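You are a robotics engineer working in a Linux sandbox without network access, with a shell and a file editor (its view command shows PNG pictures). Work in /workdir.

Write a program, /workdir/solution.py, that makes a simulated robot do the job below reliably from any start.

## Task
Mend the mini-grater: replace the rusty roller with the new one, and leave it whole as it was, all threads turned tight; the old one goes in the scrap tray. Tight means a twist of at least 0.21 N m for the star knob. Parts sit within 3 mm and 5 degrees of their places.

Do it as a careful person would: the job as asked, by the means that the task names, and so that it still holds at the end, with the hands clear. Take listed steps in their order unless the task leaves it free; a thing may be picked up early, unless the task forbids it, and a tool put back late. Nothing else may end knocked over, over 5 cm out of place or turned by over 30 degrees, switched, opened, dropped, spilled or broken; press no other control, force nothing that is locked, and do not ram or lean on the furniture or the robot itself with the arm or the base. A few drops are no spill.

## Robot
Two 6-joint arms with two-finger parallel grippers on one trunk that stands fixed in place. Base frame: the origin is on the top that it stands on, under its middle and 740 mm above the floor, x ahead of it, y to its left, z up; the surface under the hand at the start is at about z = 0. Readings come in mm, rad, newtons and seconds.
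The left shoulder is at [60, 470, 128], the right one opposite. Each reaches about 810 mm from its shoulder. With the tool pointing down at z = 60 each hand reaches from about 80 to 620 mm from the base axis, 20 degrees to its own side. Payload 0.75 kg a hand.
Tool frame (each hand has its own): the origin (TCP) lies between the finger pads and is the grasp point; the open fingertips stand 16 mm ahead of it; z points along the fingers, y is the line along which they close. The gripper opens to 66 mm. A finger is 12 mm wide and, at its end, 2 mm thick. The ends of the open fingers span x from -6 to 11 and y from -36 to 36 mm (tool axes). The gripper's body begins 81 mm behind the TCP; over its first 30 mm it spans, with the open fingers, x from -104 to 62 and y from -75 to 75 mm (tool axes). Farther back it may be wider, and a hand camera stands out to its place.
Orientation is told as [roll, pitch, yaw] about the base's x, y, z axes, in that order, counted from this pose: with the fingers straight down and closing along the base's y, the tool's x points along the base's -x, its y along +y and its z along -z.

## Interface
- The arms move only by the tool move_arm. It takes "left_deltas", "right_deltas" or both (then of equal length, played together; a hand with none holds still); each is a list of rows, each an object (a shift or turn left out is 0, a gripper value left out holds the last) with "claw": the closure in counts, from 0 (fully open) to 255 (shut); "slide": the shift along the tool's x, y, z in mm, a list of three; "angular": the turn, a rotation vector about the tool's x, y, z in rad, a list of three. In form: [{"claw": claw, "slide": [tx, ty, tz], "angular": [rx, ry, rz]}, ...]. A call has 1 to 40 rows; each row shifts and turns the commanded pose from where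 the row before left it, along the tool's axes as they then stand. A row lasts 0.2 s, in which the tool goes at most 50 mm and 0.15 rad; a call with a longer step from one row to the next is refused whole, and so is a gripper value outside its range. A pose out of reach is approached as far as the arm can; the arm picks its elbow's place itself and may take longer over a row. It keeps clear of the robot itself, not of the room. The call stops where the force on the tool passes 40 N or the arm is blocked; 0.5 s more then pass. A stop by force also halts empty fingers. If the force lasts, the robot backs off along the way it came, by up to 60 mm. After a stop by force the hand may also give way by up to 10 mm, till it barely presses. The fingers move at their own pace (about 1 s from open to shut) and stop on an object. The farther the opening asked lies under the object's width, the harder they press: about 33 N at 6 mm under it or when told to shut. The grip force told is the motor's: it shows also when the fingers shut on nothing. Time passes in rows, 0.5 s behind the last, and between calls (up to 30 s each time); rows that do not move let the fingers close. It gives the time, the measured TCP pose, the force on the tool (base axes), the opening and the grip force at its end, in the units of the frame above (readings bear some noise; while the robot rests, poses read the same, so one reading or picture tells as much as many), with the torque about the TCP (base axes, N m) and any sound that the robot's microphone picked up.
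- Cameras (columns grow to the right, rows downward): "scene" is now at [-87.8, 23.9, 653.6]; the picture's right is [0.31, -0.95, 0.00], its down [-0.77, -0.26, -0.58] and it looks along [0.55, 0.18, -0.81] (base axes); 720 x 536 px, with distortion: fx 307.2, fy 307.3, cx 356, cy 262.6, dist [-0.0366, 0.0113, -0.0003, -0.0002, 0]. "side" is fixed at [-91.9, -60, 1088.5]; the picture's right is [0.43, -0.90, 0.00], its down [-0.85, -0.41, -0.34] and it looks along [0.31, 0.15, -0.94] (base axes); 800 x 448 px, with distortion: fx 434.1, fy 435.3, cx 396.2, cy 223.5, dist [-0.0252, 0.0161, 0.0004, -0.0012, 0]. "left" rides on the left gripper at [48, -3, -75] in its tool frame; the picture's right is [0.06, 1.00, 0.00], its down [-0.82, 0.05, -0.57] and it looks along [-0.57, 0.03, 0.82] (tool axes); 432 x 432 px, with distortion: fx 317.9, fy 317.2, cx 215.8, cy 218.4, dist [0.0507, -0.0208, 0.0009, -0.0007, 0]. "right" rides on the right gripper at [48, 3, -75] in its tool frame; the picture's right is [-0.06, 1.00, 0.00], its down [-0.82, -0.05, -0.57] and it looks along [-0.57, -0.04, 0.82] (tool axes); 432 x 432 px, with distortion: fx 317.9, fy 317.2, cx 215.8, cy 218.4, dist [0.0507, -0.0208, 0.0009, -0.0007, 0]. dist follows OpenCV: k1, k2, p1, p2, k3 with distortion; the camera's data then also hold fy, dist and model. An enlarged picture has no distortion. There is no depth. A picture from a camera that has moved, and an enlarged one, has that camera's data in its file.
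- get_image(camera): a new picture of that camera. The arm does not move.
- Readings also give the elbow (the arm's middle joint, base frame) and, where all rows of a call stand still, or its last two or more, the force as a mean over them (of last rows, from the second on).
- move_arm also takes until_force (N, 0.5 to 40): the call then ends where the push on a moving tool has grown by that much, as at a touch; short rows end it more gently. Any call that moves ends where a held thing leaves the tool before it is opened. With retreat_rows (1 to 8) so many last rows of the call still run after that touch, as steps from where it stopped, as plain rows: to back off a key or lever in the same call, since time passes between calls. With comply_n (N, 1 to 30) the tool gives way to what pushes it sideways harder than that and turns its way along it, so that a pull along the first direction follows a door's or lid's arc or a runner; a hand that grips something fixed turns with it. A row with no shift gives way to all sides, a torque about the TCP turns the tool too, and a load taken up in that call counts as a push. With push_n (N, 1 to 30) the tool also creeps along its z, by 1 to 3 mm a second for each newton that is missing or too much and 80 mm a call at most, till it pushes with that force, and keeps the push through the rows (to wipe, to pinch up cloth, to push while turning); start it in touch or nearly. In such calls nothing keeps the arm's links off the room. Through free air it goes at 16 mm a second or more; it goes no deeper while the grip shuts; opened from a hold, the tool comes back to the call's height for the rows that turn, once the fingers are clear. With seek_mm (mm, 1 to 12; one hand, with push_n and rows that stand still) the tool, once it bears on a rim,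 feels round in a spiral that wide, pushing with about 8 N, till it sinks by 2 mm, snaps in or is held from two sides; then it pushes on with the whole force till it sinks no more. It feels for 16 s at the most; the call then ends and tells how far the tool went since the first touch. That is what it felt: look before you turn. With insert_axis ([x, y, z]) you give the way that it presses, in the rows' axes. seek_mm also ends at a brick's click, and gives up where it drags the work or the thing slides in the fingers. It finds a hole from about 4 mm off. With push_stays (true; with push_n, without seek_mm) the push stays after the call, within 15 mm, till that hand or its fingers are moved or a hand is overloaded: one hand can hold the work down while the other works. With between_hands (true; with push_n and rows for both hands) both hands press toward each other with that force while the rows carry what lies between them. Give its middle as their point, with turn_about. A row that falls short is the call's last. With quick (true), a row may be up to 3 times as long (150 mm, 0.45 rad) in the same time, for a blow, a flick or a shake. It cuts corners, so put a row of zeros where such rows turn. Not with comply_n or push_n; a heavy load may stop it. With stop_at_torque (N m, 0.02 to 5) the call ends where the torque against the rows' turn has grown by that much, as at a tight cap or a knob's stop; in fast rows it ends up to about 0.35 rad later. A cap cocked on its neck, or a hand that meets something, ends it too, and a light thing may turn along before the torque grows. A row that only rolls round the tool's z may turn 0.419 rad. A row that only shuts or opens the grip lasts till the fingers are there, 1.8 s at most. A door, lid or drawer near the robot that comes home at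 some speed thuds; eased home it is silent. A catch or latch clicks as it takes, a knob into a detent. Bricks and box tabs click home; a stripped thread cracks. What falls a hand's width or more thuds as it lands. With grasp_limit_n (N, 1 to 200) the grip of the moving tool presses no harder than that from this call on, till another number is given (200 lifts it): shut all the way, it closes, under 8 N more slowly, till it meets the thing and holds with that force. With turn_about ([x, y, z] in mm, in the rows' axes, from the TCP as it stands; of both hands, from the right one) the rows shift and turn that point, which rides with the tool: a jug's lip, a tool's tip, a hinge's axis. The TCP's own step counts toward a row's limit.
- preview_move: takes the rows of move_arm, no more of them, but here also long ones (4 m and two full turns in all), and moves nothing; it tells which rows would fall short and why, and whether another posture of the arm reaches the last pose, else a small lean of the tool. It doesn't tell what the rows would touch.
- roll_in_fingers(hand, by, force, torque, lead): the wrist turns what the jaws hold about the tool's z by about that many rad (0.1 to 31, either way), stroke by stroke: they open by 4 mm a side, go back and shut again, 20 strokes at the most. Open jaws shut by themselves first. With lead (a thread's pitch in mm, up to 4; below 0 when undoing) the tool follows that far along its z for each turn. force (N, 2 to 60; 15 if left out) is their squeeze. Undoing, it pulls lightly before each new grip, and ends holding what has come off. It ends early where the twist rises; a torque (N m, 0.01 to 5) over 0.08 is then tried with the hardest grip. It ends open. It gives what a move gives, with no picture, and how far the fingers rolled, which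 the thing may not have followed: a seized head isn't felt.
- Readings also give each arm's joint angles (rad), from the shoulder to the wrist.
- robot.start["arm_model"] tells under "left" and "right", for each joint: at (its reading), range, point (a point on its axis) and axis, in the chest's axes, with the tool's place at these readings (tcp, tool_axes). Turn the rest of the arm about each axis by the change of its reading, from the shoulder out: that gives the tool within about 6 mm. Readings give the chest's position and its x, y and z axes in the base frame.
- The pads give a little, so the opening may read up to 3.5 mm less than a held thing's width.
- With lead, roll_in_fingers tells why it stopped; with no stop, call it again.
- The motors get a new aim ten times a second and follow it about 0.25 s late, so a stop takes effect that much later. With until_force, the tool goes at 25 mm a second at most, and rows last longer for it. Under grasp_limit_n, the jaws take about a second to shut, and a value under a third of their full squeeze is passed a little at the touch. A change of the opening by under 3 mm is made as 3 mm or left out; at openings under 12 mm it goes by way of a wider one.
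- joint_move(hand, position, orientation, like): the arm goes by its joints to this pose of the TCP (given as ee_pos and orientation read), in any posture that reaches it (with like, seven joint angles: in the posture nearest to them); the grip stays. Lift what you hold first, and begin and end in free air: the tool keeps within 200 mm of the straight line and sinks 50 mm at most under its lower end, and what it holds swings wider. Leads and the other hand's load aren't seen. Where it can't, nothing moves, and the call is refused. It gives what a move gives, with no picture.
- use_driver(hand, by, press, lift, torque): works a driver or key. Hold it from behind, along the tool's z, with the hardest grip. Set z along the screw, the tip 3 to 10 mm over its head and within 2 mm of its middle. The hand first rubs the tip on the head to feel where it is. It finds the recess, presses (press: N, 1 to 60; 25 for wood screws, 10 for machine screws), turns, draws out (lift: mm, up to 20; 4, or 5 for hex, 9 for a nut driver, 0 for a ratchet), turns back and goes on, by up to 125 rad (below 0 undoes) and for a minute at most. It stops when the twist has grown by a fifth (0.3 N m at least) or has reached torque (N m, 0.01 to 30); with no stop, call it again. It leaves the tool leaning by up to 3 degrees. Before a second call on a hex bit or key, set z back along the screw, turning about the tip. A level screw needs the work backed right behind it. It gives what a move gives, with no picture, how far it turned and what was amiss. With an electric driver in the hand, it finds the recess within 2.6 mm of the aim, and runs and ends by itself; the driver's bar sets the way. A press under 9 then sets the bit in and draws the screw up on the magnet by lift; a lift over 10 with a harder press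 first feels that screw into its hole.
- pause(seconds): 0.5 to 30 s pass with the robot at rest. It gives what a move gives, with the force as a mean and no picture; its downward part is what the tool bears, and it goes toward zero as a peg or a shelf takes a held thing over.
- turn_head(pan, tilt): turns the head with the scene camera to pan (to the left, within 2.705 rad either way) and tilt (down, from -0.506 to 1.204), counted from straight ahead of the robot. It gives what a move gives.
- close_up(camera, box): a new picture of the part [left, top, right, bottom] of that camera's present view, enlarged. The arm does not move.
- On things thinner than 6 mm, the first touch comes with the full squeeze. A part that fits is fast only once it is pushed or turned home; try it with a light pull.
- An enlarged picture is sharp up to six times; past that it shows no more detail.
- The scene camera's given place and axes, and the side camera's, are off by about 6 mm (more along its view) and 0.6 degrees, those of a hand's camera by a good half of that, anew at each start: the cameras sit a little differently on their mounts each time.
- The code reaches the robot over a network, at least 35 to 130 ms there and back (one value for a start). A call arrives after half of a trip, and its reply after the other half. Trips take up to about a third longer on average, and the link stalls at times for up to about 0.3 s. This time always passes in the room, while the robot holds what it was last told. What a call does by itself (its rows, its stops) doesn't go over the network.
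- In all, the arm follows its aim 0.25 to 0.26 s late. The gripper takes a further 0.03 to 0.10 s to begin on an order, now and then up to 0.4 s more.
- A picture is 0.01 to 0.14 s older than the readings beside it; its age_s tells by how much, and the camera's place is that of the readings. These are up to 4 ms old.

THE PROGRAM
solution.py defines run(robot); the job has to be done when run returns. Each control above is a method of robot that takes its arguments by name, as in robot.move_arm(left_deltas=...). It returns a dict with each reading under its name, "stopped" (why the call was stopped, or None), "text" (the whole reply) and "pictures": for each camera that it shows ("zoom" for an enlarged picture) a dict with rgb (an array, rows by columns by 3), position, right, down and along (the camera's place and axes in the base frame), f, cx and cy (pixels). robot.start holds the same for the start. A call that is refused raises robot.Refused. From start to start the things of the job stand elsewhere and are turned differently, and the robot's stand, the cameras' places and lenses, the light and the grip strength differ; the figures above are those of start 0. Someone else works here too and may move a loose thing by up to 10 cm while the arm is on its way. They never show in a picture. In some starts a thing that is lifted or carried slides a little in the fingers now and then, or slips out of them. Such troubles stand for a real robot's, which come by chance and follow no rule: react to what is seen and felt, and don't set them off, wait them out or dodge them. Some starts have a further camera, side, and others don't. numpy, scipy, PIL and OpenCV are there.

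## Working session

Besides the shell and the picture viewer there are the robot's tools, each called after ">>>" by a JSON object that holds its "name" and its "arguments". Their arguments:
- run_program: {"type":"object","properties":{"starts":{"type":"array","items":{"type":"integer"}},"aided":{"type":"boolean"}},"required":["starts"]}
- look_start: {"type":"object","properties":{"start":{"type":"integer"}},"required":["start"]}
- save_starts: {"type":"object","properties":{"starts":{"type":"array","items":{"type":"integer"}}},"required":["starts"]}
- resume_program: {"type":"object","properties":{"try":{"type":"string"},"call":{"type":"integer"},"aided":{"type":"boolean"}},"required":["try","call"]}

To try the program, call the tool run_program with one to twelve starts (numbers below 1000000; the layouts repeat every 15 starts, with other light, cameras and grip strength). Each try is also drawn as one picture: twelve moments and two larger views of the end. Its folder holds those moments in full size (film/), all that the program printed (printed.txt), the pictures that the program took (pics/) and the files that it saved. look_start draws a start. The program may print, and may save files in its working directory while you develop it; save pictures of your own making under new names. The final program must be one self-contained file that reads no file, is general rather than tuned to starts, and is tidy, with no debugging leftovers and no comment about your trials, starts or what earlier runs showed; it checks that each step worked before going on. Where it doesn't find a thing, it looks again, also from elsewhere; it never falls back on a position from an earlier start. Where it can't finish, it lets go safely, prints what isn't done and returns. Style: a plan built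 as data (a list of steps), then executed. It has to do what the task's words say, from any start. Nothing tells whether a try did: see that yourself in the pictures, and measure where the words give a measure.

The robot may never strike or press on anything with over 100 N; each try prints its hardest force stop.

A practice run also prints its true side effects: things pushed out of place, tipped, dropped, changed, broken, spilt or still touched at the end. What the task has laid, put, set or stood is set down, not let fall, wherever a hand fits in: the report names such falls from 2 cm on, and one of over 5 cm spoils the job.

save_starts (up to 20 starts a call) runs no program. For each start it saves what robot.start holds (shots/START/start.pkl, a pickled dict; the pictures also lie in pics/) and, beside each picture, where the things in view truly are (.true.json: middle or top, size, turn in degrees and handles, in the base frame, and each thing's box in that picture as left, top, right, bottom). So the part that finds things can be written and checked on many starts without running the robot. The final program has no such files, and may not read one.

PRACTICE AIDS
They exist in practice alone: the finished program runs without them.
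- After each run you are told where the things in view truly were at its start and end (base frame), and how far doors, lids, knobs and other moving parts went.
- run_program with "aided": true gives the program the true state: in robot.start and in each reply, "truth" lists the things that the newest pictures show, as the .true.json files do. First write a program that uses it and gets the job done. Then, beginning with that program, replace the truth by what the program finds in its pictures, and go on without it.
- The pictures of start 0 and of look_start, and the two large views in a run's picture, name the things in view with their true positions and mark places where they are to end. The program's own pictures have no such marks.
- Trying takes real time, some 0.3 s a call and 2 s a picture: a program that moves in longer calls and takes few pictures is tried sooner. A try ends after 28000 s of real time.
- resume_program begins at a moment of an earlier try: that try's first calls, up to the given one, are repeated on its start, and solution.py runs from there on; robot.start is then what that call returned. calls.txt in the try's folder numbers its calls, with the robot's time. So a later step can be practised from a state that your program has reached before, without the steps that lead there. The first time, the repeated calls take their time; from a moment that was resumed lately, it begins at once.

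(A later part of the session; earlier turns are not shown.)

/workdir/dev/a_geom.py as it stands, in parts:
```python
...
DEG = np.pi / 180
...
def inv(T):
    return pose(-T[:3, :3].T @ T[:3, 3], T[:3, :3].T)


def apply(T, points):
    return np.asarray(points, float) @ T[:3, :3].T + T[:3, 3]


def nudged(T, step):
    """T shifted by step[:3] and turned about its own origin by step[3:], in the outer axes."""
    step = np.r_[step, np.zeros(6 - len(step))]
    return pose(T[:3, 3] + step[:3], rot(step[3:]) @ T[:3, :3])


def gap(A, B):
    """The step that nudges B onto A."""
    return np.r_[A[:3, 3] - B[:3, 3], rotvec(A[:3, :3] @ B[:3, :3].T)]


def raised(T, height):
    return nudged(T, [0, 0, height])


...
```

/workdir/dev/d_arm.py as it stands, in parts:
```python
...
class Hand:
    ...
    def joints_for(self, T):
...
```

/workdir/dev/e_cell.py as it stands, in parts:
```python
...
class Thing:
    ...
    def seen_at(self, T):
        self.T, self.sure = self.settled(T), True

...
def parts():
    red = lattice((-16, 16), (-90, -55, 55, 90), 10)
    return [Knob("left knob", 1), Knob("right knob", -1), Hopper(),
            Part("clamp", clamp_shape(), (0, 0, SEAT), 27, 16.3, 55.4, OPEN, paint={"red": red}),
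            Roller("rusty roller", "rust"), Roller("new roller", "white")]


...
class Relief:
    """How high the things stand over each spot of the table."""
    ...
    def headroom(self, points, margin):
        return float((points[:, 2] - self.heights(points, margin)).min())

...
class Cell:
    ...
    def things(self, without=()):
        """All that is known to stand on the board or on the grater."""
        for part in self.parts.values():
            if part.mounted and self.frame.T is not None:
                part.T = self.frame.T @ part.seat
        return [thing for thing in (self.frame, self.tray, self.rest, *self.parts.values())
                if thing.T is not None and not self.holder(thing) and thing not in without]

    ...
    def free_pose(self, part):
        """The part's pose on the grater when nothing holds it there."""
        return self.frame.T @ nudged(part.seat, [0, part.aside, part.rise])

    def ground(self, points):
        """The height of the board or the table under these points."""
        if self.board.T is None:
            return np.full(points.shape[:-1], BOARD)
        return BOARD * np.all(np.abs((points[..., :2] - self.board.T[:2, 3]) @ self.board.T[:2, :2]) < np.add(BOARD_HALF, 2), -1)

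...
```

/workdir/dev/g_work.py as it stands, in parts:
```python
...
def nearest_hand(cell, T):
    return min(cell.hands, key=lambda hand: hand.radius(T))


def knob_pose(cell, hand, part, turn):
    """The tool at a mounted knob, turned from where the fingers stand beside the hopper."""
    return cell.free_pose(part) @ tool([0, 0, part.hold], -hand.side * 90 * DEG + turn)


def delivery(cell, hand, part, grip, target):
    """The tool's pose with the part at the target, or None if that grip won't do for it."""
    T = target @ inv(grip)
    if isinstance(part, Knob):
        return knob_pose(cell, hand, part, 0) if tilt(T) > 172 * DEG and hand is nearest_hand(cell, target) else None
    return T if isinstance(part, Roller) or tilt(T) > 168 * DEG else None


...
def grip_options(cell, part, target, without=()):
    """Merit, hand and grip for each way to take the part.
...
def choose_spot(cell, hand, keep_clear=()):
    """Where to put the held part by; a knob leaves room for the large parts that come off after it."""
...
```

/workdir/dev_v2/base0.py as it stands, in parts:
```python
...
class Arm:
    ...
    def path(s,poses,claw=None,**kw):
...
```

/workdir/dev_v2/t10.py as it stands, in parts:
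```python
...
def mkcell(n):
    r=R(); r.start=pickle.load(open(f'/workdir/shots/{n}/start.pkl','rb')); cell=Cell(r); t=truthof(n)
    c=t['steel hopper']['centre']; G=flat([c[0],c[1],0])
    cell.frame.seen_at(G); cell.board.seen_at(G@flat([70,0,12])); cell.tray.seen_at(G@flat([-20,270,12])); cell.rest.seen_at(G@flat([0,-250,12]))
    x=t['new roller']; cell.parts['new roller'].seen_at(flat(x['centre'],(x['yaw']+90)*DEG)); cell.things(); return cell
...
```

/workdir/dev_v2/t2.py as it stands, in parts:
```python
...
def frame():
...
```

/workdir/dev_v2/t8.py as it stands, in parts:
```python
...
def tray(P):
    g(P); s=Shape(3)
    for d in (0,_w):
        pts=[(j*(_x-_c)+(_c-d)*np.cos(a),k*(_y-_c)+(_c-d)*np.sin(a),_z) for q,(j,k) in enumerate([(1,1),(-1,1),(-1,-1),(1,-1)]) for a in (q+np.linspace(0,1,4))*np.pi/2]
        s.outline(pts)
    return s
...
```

```bash
cd /workdir; cat dev/f_find.py; cat dev/mock.py; cat dev/t10.py; cat dev/y1.py; cat dev/mk.sh; cat dev/ck.py; cat dev/dbg.py
```

```text
# ---------------------------------------------------------------- finding things

def guesses(cell, thing, view, area):
    """The likeliest poses of a thing within the area, by its colours and edges in the view."""
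    pitch = np.clip(thing.radius / 5, 4, 10)
    places = np.mgrid[area[0, 0]:area[1, 0] + 1:pitch, area[0, 1]:area[1, 1] + 1:pitch].reshape(2, -1).T
    places = np.column_stack([places, cell.ground(places)])
    relief = Relief([other for other in cell.things([thing]) if isinstance(thing, Part) and (other.sure or other.mounted)])
    blur = int(np.clip(2 * round(0.6 * pitch * view.f / view.project(places.mean(0))[1]), 4, 16))
    chosen = []
    for lean, angle in [(0, angle) for angle in thing.tilts] + [(lean, 0) for lean in thing.leans]:
        options = []
        for yaw in np.arange(0, 2 * np.pi if lean or angle % 180 else thing.period, 1.2 * pitch / thing.radius):
            rest = thing.resting(rot([0, 0, yaw]) @ rot([lean * DEG, angle * DEG, 0]))
            probes = thing.bulk[::1 + len(thing.bulk) // 60]
            sunk = relief.heights(apply(rest, probes) + places[:, None]) - apply(rest, probes)[:, 2] - places[:, 2:]
            rise = sunk.max(1).clip(0)
            borne = sunk[:, probes[:, 1] * lean >= 0].max(1) > rise - 12 if lean else np.ones(len(places), bool)
            shifts = (places + np.outer(rise, UP))[borne]
            if len(shifts) == 0:
                continue
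            tints = thing.tint(view, rest, shifts) - 0.15 * (shifts[:, 2] > BOARD + 8)
            likely = np.argsort(-tints)[:400 if thing.paint else None]
            middle = shifts[likely[0]] if thing.paint else shifts.mean(0)
            steps = np.column_stack([shifts[likely] - middle, np.zeros((len(likely), 3))])
            merits = rank(thing.shape, nudged(rest, middle), view, steps, blur) + 0.4 * tints[likely]
            options += [(merits[k], nudged(rest, shifts[likely[k]])) for k in np.argsort(-merits)[:8]]
        distinct = []
        for _, T in sorted(options, key=lambda option: -option[0]):
            apart = (norm(gap(T, P)[:2]) + thing.radius * abs(wrap(gap(T, P)[5], thing.period)) for P in distinct)
            if len(distinct) < 5 and all(distance > 4 * pitch for distance in apart):
                distinct.append(T)
        chosen += distinct
    return chosen


def find(cell, camera, thing, area, made_of=(), bar=0.82):
    """Looks for a thing within the area, then closer at the best guesses; gives its pose, or None."""
    def fit_in(view, T, off):
        aloft = isinstance(thing, Part) and thing.aloft(T)
        sunk, tilted = (7, 12) if aloft else (2, 5) if isinstance(thing, Part) else (1, 0.3)
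        loose = leeway(off, off, sunk, tilted, tilted, off / thing.radius / DEG) + thing.spin(T) + camera.doubt_at(T)
        fit = search(thing.shape, T, [view], np.linalg.inv(loose), tries=1500, keep=3)
        shown = min(1.0, 1.25 * view.share(thing.shape, fit.T))
        return shown * fit.score + (1 - shown) * 0.3 + 0.4 * thing.tint(view, fit.T)[0] - 0.04 * aloft, fit

    subject = [thing, *made_of]
    wide = cell.view(camera, subject, lattice(area[:, 0], area[:, 1], 0) + lattice(area[:, 0], area[:, 1], 100))
    starts = guesses(cell, thing, wide, area) + ([cell.free_pose(thing)] if isinstance(thing, Part) else [])
    rough = sorted((fit_in(wide, T, 7) for T in starts), key=lambda option: -option[0])
    close, seen_at = [], None
    for merit, fit in rough[:2 * len(thing.tilts) + len(thing.leans)]:
        if merit >= rough[0][0] - 0.2:
            if seen_at is None or norm(gap(fit.T, seen_at)[:3]) > 25:
                view, seen_at = cell.view(camera, subject, apply(fit.T, thing.bulk)), fit.T
            close += [fit_in(view, T, 3) for T in (fit.T, *thing.twins(fit.T))]
    log("   find", thing.name, np.array([m for m, _ in rough[:5]]), *[np.array((m, f.score, f.count, tilt(f.T) / DEG)) for m, f in close])
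    merit, fit = max(close, key=lambda option: option[0])
    return fit.T if merit > bar and fit.score > 0.55 else None


def area_round(T, reach):
    return np.clip([T[:2, 3] - reach, T[:2, 3] + reach], *WORKPLACE)


def locate_grater(cell):
    """Finds the grater with the head's camera; the first time, that also tells how the camera sits."""
    grater = Thing("grater", cell.assembly(), cell.frame.paint, cell.frame.foot, 360)
    if cell.frame.T is not None:
        view = cell.view(cell.head, cell.assembled(), apply(cell.frame.T, grater.bulk))
        fit = search(grater.shape, cell.frame.T, [view], spread(5, 5, 0.3, 0.1, 0.1, 2))
        log("   grater", round(fit.score, 2), show6(gap(fit.T, cell.frame.T)))
        if fit.score > 0.6:
            cell.frame.seen_at(raised(fit.T, -fit.T[2, 3]))
            return
    for pan in (0.0, 0.4, -0.4):
        cell.head.turn(pan)
        T = find(cell, cell.head, grater, WORKPLACE, cell.assembled())
        if T is not None:
            cell.frame.seen_at(raised(T, -T[2, 3]))
            cell.head.learn(cell.frame.T @ inv(T))
            return
    raise Trouble("the grater is not found")


def overhead(cell, place):
    """Takes a hand's camera to where it looks down on that place, from one side and then from another."""
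    middle = flat(np.clip(place[:3, 3], [130, -500, 0], [420, 500, 0]))
    hand = cell.hands[int(middle[1, 3] < 0)]
    for yaw in (-90, 0):
        T = middle @ tool([0, 0, 240], hand.side * yaw * DEG) @ pose([90, 0, 0])
        if hand.radius(T) > 170 and hand.chain.reaches(T):
            cell.travel(hand, T)
            yield hand, area_round(middle, 130)


def lookouts(cell, thing):
    """Cameras and areas in which to look for a thing: the head's camera first, then the hands' from above."""
    places = [flat(point) for point in lattice((320,), range(-450, 451, 180), 0) + lattice((130,), (-130, 130), 0)]
    for hand in cell.hands:
        cell.withdraw(hand)
    if thing.T is not None:
        yield cell.head, area_round(thing.T, 140)
        places = sorted(places + [thing.T], key=lambda T: norm(gap(T, thing.T)[:2]))
    if cell.board.T is not None:
        corners = apply(cell.board.T, cell.board.bulk)[:, :2]
        yield cell.head, np.clip([corners.min(0), corners.max(0)], *WORKPLACE)
    yield cell.head, WORKPLACE
    for place in places:
        yield cell.head, area_round(place, 170)
    for place in places:
        yield from overhead(cell, place)


def spot(cell, camera, thing, area, bar=0.82):
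    """Finds a thing within the area and notes its pose, turned as nearly as may be as it was; tells whether it did."""
    T = find(cell, camera, thing, area, bar=bar)
    if T is not None:
        turn = heading(cell.frame.T if thing.T is None else thing.T, 1) - heading(T, 1)
        thing.seen_at(T @ flat([0, 0, 0], turn - wrap(turn, thing.period)))
    return T is not None


def locate(cell, thing):
    """Looks from one place after another; a poor likeness counts only once no good one has been found anywhere.

    How a part lies that is off the ground is hard to tell from afar, so such a one gets a look from above."""
    if not any(spot(cell, camera, thing, area, bar) for bar in (0.89, 0.8) for camera, area in lookouts(cell, thing)):
        raise Trouble(f"the {thing.name} is not found")
    if isinstance(thing, Part) and thing.aloft(thing.T):
        for hand, _ in overhead(cell, thing.T):
            if spot(cell, hand, thing, area_round(thing.T, 50), 0.89):
                break


def has_moved(cell, thing):
    """Whether the head's camera shows that the thing is no longer where it was."""
    view = cell.view(cell.head, [thing], apply(thing.T, thing.bulk))
    prior = np.linalg.inv(leeway(3, 3, 1.5, 1.5, 1.5, 3 / thing.radius / DEG) + thing.spin(thing.T))
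    fit = search(thing.shape, thing.T, [view], prior, tries=1500, keep=3)
    log("   still", thing.name, round(fit.score, 2), fit.count, show6(gap(fit.T, thing.T)))
    return view.share(thing.shape, thing.T) > 0.4 and (fit.score < 0.6 or norm(gap(fit.T, thing.T)[:3]) > 7)


def look_round(cell):
    """Takes the hands out of the head's view and finds out where the grater and all loose things are now."""
    for hand in cell.hands:
        cell.withdraw(hand)
    locate_grater(cell)
    loose = [thing for thing in cell.things([cell.frame]) if not thing.mounted]
    for thing in loose:
        thing.sure = thing.sure and not has_moved(cell, thing)
    for thing in loose:
        if thing is cell.rest and not thing.sure:
            spot(cell, cell.head, thing, area_round(thing.T, 140))
        elif not thing.sure:
            locate(cell, thing)
# ideal world for checking the program's logic offline
import sys; sys.path.insert(0,'/workdir/dev')
import lib; from lib import *
from t10 import truthof
exec(open('/workdir/dev/z_run.py').read(),lib.__dict__)
class World:
    class Refused(Exception): pass
    def __init__(s,n,events):
        s.start=pickle.load(open(f'/workdir/shots/{n}/start.pkl','rb')); s.state=dict(s.start); t=truthof(n); s.events=events
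        c=t['steel hopper']['centre']; G=s.G=flat([c[0],c[1],0]); x=t['new roller']
        s.parts={p.name:p for p in parts()}; s.T={p.name:G@p.seat for p in s.parts.values()}
        s.T.update({'grater':G,'board':G@flat([70,0,12]),'tray':G@flat([-20,270,12]),'roller rest':G@flat([0,-250,12]),'new roller':flat(x['centre'],(x['yaw']+90)*DEG)})
        s.h={k:Hand(s,k) for k in ('left','right')}; s.aim={k:h.read.copy() for k,h in s.h.items()}; s.held={}; s.turn={'left knob':0,'right knob':0}; s.n=0; s.pan=0; s.lifts={}
    def floor(s,name,T):
        p=s.parts[name]; seat=s.G@p.seat
        if norm(gap(T,seat)[:2])<4: return seat[2,3]+(min(7,s.turn[name]/360*1.25) if name in s.turn else 0)
        return 12+4*(norm(gap(T,s.T['tray'])[:2])<30)+p.resting(T[:3,:3])[2,3] if name!='new roller' or norm(gap(T,s.T['roller rest'])[:2])>15 else 40
    def move_arm(s,left_deltas=None,right_deltas=None,**o):
        k='left' if left_deltas else 'right'; h=s.h[k]; s.n+=1; mz=0; stopped=None
        for row in left_deltas or right_deltas:
            assert norm(row['slide'])<=50 and norm(row['angular'])<=0.419
            before=h.read; s.aim[k]=s.aim[k]@pose(row['slide'],rot(row['angular'])); T=s.aim[k].copy()
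            q=h.chain.solve(T,h.q); T=h.chain.forward(q)[0]; fz=0
            if k in s.held:
                name,g=s.held[k]; P=T@g
                if name in s.turn and norm(gap(P,s.G@s.parts[name].seat)[:2])<4 and P[2,3]<102:
                    s.turn[name]+=gap(T,before)[5]/DEG; mz=max(0,-s.turn[name]*.02); s.turn[name]=min(s.turn[name],2100)
                    if mz>o.get('stop_at_torque',9): stopped='torque'
                    s.T[name]=flat((s.G@s.parts[name].seat)[:3,3]+[0,0,s.floor(name,P)-93],heading(P)); s.held[k]=name,inv(T)@s.T[name]
                else:
                    d=s.floor(name,P)-P[2,3]
                    if d>0: T=raised(T,d); fz=4*d; q=h.chain.solve(T,q)
                    s.T[name]=T@g
                    e=s.events.get(('slip',name,s.lifts[name]))
                    if e is not None and d<-10: s.T[name]=e(s); del s.held[k]; h.width=0; print('*** slip',name)
            h.read,h.q=T,q
            for name in s.T:
                e=s.events.get(('move',name,s.lifts.get(name,0)))
                if e and k not in s.held and norm(gap(T,s.T[name])[:3])<70 and s.n>s.last+12: s.T[name]=e(s); del s.events['move',name,s.lifts.get(name,0)]; print('*** moved',name)
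            if 'claw' in row:
                w=66*(1-row['claw']/255)
                if w>5:
                    if k in s.held: s.last=s.n
                    s.held.pop(k,None); h.width=w
                elif k not in s.held:
                    h.width=0
                    for name,p in s.parts.items():
                        if np.linalg.norm(apply(inv(T)@s.T[name],p.bulk.mean(0))/[1,.4,2])<25 and not (name=='clamp' and norm(gap(s.T['hopper'],s.T[name])[:3])<15):
                            s.held[k]=name,inv(T)@s.T[name]; h.width=p.width
                            if name not in s.turn or s.turn[name]>2000 or s.T[name][2,3]<80: s.lifts[name]=s.lifts.get(name,0)+(s.n>s.last+5)
                            s.lifts.setdefault(name,0); break
            if stopped: s.aim[k]=T.copy(); break
        a=np.zeros(7); a[JOINTS]=h.q
        s.state.update({k+'_ee_pos':T[:3,3],k+'_orientation':Rotation.from_matrix(T[:3,:3]@DOWNWARD).as_euler('xyz'),k+'_joint angles':a,k+'_width':h.width,k+'_gripper_force':30*(k in s.held or h.width==0),k+'_wrist_force':[0,0,fz],k+'_moment':[0,0,mz],'stopped':stopped})
        return dict(s.state)
    last=0
    def turn_head(s,pan,tilt): s.pan=pan
    def close_up(s,camera,box):
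        p=s.start['pictures'][camera]; v=View(p); T=v.told
        if camera!='scene': T=s.h[camera].read@s.h[camera].lens.in_hand
        else: T=flat([0,0,0],s.pan-s.start['head pan, tilt'][0])@T
        z=v.size[0]/(box[2]-box[0]); assert z>=.99 and box[0]>=0 and box[2]<=v.size[0] and box[3]<=v.size[1],box
        return {'pictures':{'zoom':dict(rgb=p['rgb'],f=v.f*z,cx=(v.centre[0]-box[0])*z,cy=(v.centre[1]-box[1])*z,position=T[:3,3],right=T[:3,0],down=T[:3,1],along=T[:3,2])}}
def play(n,events,verbose=False):
    w=World(n,events); names={}
    def true_of(shape,T):
        name=names.get(id(shape))
        if name is None: return w.G if len(shape.points)>500 else np.eye(4)
        P=w.T[name]
        if 'knob' in name: P=P@flat([0,0,0],rotvec(inv(P)@T)[2])
        return P
    def fake(shape,T,views,prior,**k):
        P=true_of(shape,T); views[0].visible(shape,T)
        return Fit(P,prior+spread(.2,.2,.2,.1,.1,.1),.9,200) if norm(gap(P,T)[:3])<20 else Fit(T,prior,.3,100)
    lib.search=lib.refine=fake; lib.Hand.aim_for=lambda s,q,way:s.chain.forward(q)[0]
    lib.guesses=lambda cell,thing,view,area:[w.T[thing.name] if np.all((w.T[thing.name][:2,3]>area[0])&(w.T[thing.name][:2,3]<area[1])) else flat([*area[0],12])]
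    lib.Thing.tint=lambda s,v,T,sh=None:[.6]
    old=lib.Thing.__init__
    def init(s,name,shape,*a,**k):
        old(s,name,shape,*a,**k); keepalive.append(shape)
        if name!='grater': names[id(shape)]=name
    keepalive=[]; lib.Thing.__init__=init
    lib.log=lambda *a:print(*a) if verbose or 'grip choice' in a[0] else None
    lib.run(w); lib.Thing.__init__=old
    print(w.n,{k:show6(gap(w.T[k],w.G@p.seat))[:5].tolist() for k,p in w.parts.items()},w.turn)
def lying(name,x,y,angle,yaw): return lambda s:nudged(s.parts[name].resting(rot([0,0,yaw*DEG])@rot([angle*DEG,0,0])),s.G[:3,3]+[x,y,12])
CASES={'plain':(0,{}),
 'a':(4,{('slip','left knob',1):lying('left knob',-10,150,90,30),('slip','new roller',1):lying('new roller',-30,-170,0,70),('move','clamp',1):lying('clamp',190,-40,0,8),('move','right knob',0):lying('right knob',-100,-150,0,8)}),
 'b':(1,{('slip','right knob',1):lying('right knob',-90,-60,180,30),('slip','rusty roller',1):lying('rusty roller',-95,20,0,10),('move','tray',0):lambda s:nudged(s.T['tray'],[-20,50,0,0,0,.1])}),
 'c':(3,{('slip','left knob',2):lying('left knob',10,170,43,200),('slip','hopper',1):lambda s:nudged(s.G,[3,6,107])}),}
if __name__=='__main__':
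    for k in sys.argv[1:]:
        if k!='-v': print('=====',k); play(*CASES[k],'-v' in sys.argv)
import sys; sys.path.insert(0,'/workdir/dev')
from lib import *
import time
class R: Refused=KeyError
def truthof(n):
    d={}
    for t in json.load(open(f'/workdir/shots/{n}/pics/000_scene.true.json'))['things']:
        if 'centre' in t: d[t['name']]=t
    return d
def mkcell(n):
    r=R(); r.start=pickle.load(open(f'/workdir/shots/{n}/start.pkl','rb')); cell=Cell(r); t=truthof(n)
    c=t['steel hopper']['centre']; G=flat([c[0],c[1],0])
    cell.frame.seen_at(G); cell.board.seen_at(G@flat([70,0,12])); cell.tray.seen_at(G@flat([-20,270,12])); cell.rest.seen_at(G@flat([0,-250,12]))
    x=t['new roller']; cell.parts['new roller'].seen_at(flat(x['centre'],(x['yaw']+90)*DEG)); cell.things(); return cell
if __name__=='__main__':
  for n in [int(a) for a in sys.argv[1:]] or range(15):
    cell=mkcell(n); G=cell.frame.T; out=[]; t0=time.time()
    for name in ('left knob','right knob','hopper','clamp'):
        p=cell.parts[name]
        if 'knob' in name: h=nearest_hand(cell,p.T); T=knob_pose(cell,h,p,0); p.grip=inv(T)@cell.free_pose(p)
        else: m,h,p.grip=grip_options(cell,p,None)[0]; T=p.T@inv(p.grip)
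        h.q=h.joints_for(T); h.load=p; p.mounted=False
        S=choose_spot(cell,h); p.seen_at(S); h.load=None
        room=Relief(cell.things([p])); out.append('%s %d,%d,%d r%d/%d'%(h.name[0],*gap(S,G)[:2],heading(S)/DEG if 'knob' not in name else 0,room.clearance(apply(S,p.bulk)),room.clearance(apply(S@inv(p.grip),gripper_bulk(p.opening)))))
    for name in ('rusty roller','new roller','clamp','hopper','left knob','right knob'):
        p=cell.parts[name]; tg=raised(cell.tray.T,25) if 'rusty' in name else cell.free_pose(p); m,h,g=grip_options(cell,p,tg)[0]; T=p.T@inv(g); U=tg@inv(g)
        out.append('%s m%.1f l%d r%d'%(h.name[0],m,np.arcsin(T[2,0])/DEG,Relief(cell.things([p])).clearance(apply(T,gripper_bulk(p.opening))))); p.mounted='rusty' not in name; p.T=tg
    print(n,G[1,3],' | '.join(out),'%.0fs'%(time.time()-t0),flush=True)
import traceback
def run(robot):
    robot=Proxy(robot); s=restore(robot) or dict(cell=Cell(robot),i=0); cell=s['cell']
    for label,step,*args in PLAN[s['i']:]:
        for attempt in range(ATTEMPTS):
            if (not s.get('trouble') or works(cell,recover)) and works(cell,step,*args): s['trouble']=False; break
            log('TROUBLE',label); s['trouble']=True; checkpoint(s,'trouble')
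            keep('head',None,robot.close_up(camera='scene',box=[130,170,590,400])['pictures']['zoom'])
        else:
            log('GAVE UP',label); give_up(cell); break
        s['i']+=1; checkpoint(s,label)
    log('\n'*3+' '*2600+'end')
#!/bin/bash
# usage: mk.sh main.py  -> solution.py (dev build)
cd /workdir; cat dev/[a-h]_*.py dev/dbg.py "$@" > solution.py; python3 -m py_compile solution.py
# loads a checkpoint offline
import sys; sys.path.insert(0,'/workdir/dev')
import lib; from lib import *
class Fake:
    start=None
class _U(pickle.Unpickler):
    def persistent_load(s,p): return Fake() if p[0]=='robot' else getattr(lib,p[1])
def ck(t):
    f=sorted(glob.glob('/workdir/ckpt/%s_*.pkl'%t),key=os.path.getmtime)[-1]
    return _U(open(f,'rb')).load()[0]['cell']


import pickle,glob,os
np.set_printoptions(precision=2,suppress=True,linewidth=170)
def show6(v): return np.round(np.r_[v[:3],v[3:]/DEG],2)
def log(*a): print(*a,flush=True)
_n=[0]; NOTE={}; LAST={}
def truth(r,name):
    t=r['truth']; t=t['things'] if isinstance(t,dict) else t
    return [x for x in t if x['name']==name and 'centre' in x]
def keep(kind,hand,picture):
    _n[0]+=1
    d=dict(pic=picture,note=dict(NOTE),kind=kind,truth=LAST.get('reply',{}).get('truth'),call=LAST.get('n'))
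    if hand is not None: d.update(h=hand.name,read=hand.read,pose=hand.pose,mount=hand.mount,w=hand.width,q=hand.q)
    pickle.dump(d,open('v%03d.pkl'%_n[0],'wb'))
    cv2.imwrite('v%03d.jpg'%_n[0],np.ascontiguousarray(picture['rgb'][...,::-1]),[1,92])
class Proxy:
    def __init__(s,r): s._r=r; s.start=r.start; s.Refused=r.Refused; LAST['n']=0; LAST['reply']=r.start
    def __getattr__(s,k):
        f=getattr(s._r,k)
        def g(**a):
            r=f(**a); LAST['n']+=1; LAST['reply']=r
            if 'left_ee_pos' in r: LAST['moved']=r; LAST['m']=LAST['n']
            if 'left_ee_pos' in r:
                t=r.get('truth') or []; t=t['things'] if isinstance(t,dict) else t
                snd=[l for l in r['text'].split('\n') if 'sound' in l.lower() or 'heard' in l.lower()]
                with open('trace.txt','a') as fo: print(LAST['n'],r['time_s'],k,*[(h[0],r[h+'_ee_pos'],r[h+'_width'],r[h+'_gripper_force']) for h in ('left','right') if h+'_deltas' in a],r['stopped'] or '',*snd,file=fo)
            return r
        return g
class _P(pickle.Pickler):
    def persistent_id(s,o):
        if isinstance(o,Proxy): return ('robot',)
        if isinstance(o,type) and o.__name__=='Refused': return ('g','Trouble')
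        if (isinstance(o,type) or type(o).__name__=='function') and globals().get(getattr(o,'__name__',None)) is o and o.__module__==Proxy.__module__: return ('g',o.__name__)
class _U(pickle.Unpickler):
    def persistent_load(s,p): return s.robot if p[0]=='robot' else globals()[p[1]]
def _key(r): return '%.1f_%s'%(r['time_s'],'_'.join('%.1f'%v for v in list(r['left_ee_pos'])+list(r['right_ee_pos'])))
def checkpoint(state,label):
    os.makedirs('/workdir/ckpt',exist_ok=True)
    r=LAST.get('moved',{}); log('== call',LAST.get('m'),'t',r.get('time_s'),'v',_n[0],label)
    if 'left_ee_pos' in r:
        with open('/workdir/ckpt/%s.pkl'%_key(r),'wb') as f: _P(f).dump((state,LAST['m']))
def restore(robot):
    if robot.start['time_s']<=0: return None
    num=lambda k: np.array([float(x) for x in k.split('_')])
    best=min(glob.glob('/workdir/ckpt/*.pkl'),key=lambda f:(round(float(np.abs((num(os.path.basename(f)[:-4])-num(_key(robot.start)))*[5,1,1,1,1,1,1]).sum()),2),-os.path.getmtime(f)))
    log('restore',best,_key(robot.start))
    with open(best,'rb') as f:
        u=_U(f); u.robot=robot; state,LAST['n']=u.load()
    upgrade(state['cell']); return state
def upgrade(cell):
    old=[cell.frame,cell.board,cell.tray,cell.rest]+list(cell.parts.values()); new=furnishings()+parts()
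    for o,n in zip(old,new):
        for k in ('T','mounted','grip','strokes'):
            if hasattr(o,k): setattr(n,k,getattr(o,k))
        n.sure=getattr(o,'sure',True)
        for h in cell.hands:
            if h.load is o: h.load=n
    cell.frame,cell.board,cell.tray,cell.rest=new[:4]; cell.parts={p.name:p for p in new[4:]}; cell.head.seated=True
```

```bash
cd /workdir; cat dev/lib.py | head -30; cat > dev/t19.py <<'E'
# Monte Carlo: is there a grip after a part has been shifted by up to 10 cm?
import sys; sys.path.insert(0,'/workdir/dev')
from t10 import *
import collections
rng=np.random.default_rng(1); N=int(sys.argv[1]); names=sys.argv[2].split(','); stat=collections.defaultdict(lambda:np.zeros(4,int))
for n in [int(a) for a in sys.argv[3:]] or (4,3,0,1):
    cell=mkcell(n); G=cell.frame.T
    for name in ('left knob','right knob','hopper','clamp'):
        p=cell.parts[name]
        if 'knob' in name: h=nearest_hand(cell,p.T); T=knob_pose(cell,h,p,0); p.grip=inv(T)@cell.free_pose(p)
        else: m,h,p.grip=grip_options(cell,p,None)[0]; T=p.T@inv(p.grip)
        h.q=h.joints_for(T); h.load=p; p.mounted=False
        p.seen_at(choose_spot(cell,h)); h.load=None
    for name in ('rusty roller','new roller','clamp','hopper','left knob','right knob'):
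        p=cell.parts[name]; tg=raised(cell.tray.T,25) if 'rusty' in name else cell.free_pose(p); T0=p.T.copy()
        if any(k in name for k in names) and 'rusty' not in name:
            others=Relief(cell.things([p])); k=0; bad=[]
            for _ in range(N*30):
                a,d=rng.uniform(0,2*np.pi),rng.uniform(30,100); T=nudged(T0,[d*np.cos(a),d*np.sin(a),0,0,0,rng.uniform(-10,10)*DEG]); T[2,3]=cell.ground(T[:3,3])+p.foot
                if others.headroom(apply(T,p.bulk)*[1,1,0],3)<0: continue
                p.seen_at(T); o=grip_options(cell,p,tg); kind=0
                if o and delivery(cell,o[0][1],p,o[0][2],tg) is None: kind=1
                if not o:
                    kind=3
                    for other in cell.things([p]):
                        if isinstance(other,Part) and not other.mounted and other.name!='rusty roller' and grip_options(cell,p,tg,[other]) and grip_options(cell,other,None): kind=2; break
                    if kind==3: bad.append('%d,%d'%tuple(gap(T,G)[:2]))
                stat[name][kind]+=1; k+=1
                if k==N: break
            print(n,G[1,3].round(),name,gap(T0,G)[:2].round(),'stuck:',*bad,flush=True)
        p.mounted='rusty' not in name; p.T=tg
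for k,v in stat.items(): print(k,'direct/regrip/make room/stuck',v)
E
time OMP_NUM_THREADS=1 python3 dev/t19.py 40 clamp,hopper,knob,roller
```

```text
# dev helper: loads the parts of the program into one namespace
import glob,json,pickle,sys,os
for _f in sorted(glob.glob('/workdir/dev/[a-h]_*.py')): exec(compile(open(_f).read(),_f,'exec'))
sys.path.insert(0,'/workdir/dev')
from mont import mont
np.set_printoptions(precision=2,suppress=True,linewidth=170)
def load(fn):
    d=json.load(open(fn[:-4]+'.json')); d['rgb']=cv2.imread(fn)[...,::-1].copy(); return d
def draw(view,items,scale=1,im=None):
    if im is None: im=cv2.resize(view.rgb[...,::-1],None,fx=scale,fy=scale,interpolation=cv2.INTER_CUBIC).copy()
    for k,(shape,T) in enumerate(items):
        p,t,_=view.visible(shape,T)
        if not len(p): continue
        for u in view.project(apply(T,p))[0]:
            cv2.circle(im,tuple(np.round(((u+.5)*scale-.5)*16).astype(int).tolist()),14,[(255,0,255),(0,255,255),(255,255,0),(0,0,255)][k%4],-1,cv2.LINE_AA,4)
    return im
def show6(v): return np.round(np.r_[v[:3],v[3:]/DEG],2)
def edge_report(items,width=2.0,minn=15,thr=0.12):
    """items: (view, shape, T). Solves a shift per tagged edge."""
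    acc={}
    for view,shape,T in items:
        p,t,tags=view.visible(shape,T)
        if len(p)<3: continue
        px,n,rate=view.across(apply(T,p),t@T[:3,:3].T); rate=rate@T[:3,:3]
        off,st=view.crossings(px,n,int(2.5*width+1)); w=st**2*np.exp(-.5*(off/width)**2)
        k=w.argmax(1); i=np.arange(len(p)); miss=off[i,k]; tr=w[i,k]/(w[i,k]+.08)
        for j,tag in enumerate(tags):
            if tag[0]=='line': J=np.r_[rate[j],0]
            elif tag[0]=='ring': J=np.r_[rate[j],rate[j]@unit(p[j]-tag[1])]
            elif tag[0]=='barrel':
4 -80.0 new roller [ -43. -262.] stuck: -118,-307 -98,-317 -111,-315 -101,-338 -126,-296 -132,-293 -106,-312
4 -80.0 clamp [ 200. -128.] stuck: 179,-98 183,-57 173,-100 167,-92 281,-156 183,-73
4 -80.0 hopper [  86. -248.] stuck:
4 -80.0 left knob [100. 169.] stuck:
4 -80.0 right knob [ -69. -178.] stuck:
3 -30.0 new roller [ -45. -235.] stuck:
3 -30.0 clamp [ 192. -140.] stuck: 276,-118 174,-79 170,-113
3 -30.0 hopper [  86. -248.] stuck:
3 -30.0 left knob [100. 169.] stuck:
3 -30.0 right knob [ -76. -155.] stuck:
0 20.0 new roller [ -61. -228.] stuck:
0 20.0 clamp [200. 124.] stuck: 283,85 234,55 283,98 280,102 282,83 276,106 239,63 222,40 281,147 229,53 176,65
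0 20.0 hopper [102. 244.] stuck:
0 20.0 left knob [-77. 158.] stuck:
0 20.0 right knob [ 100. -167.] stuck:
1 120.0 new roller [ -85. -292.] stuck:
1 120.0 clamp [200. 100.] stuck: 177,19 176,12 171,89
1 120.0 hopper [102. 244.] stuck:
Still running in the background as job /tmp/bash_jobs.1000/d4d9bcd5c7a2 (pid 8763).
```

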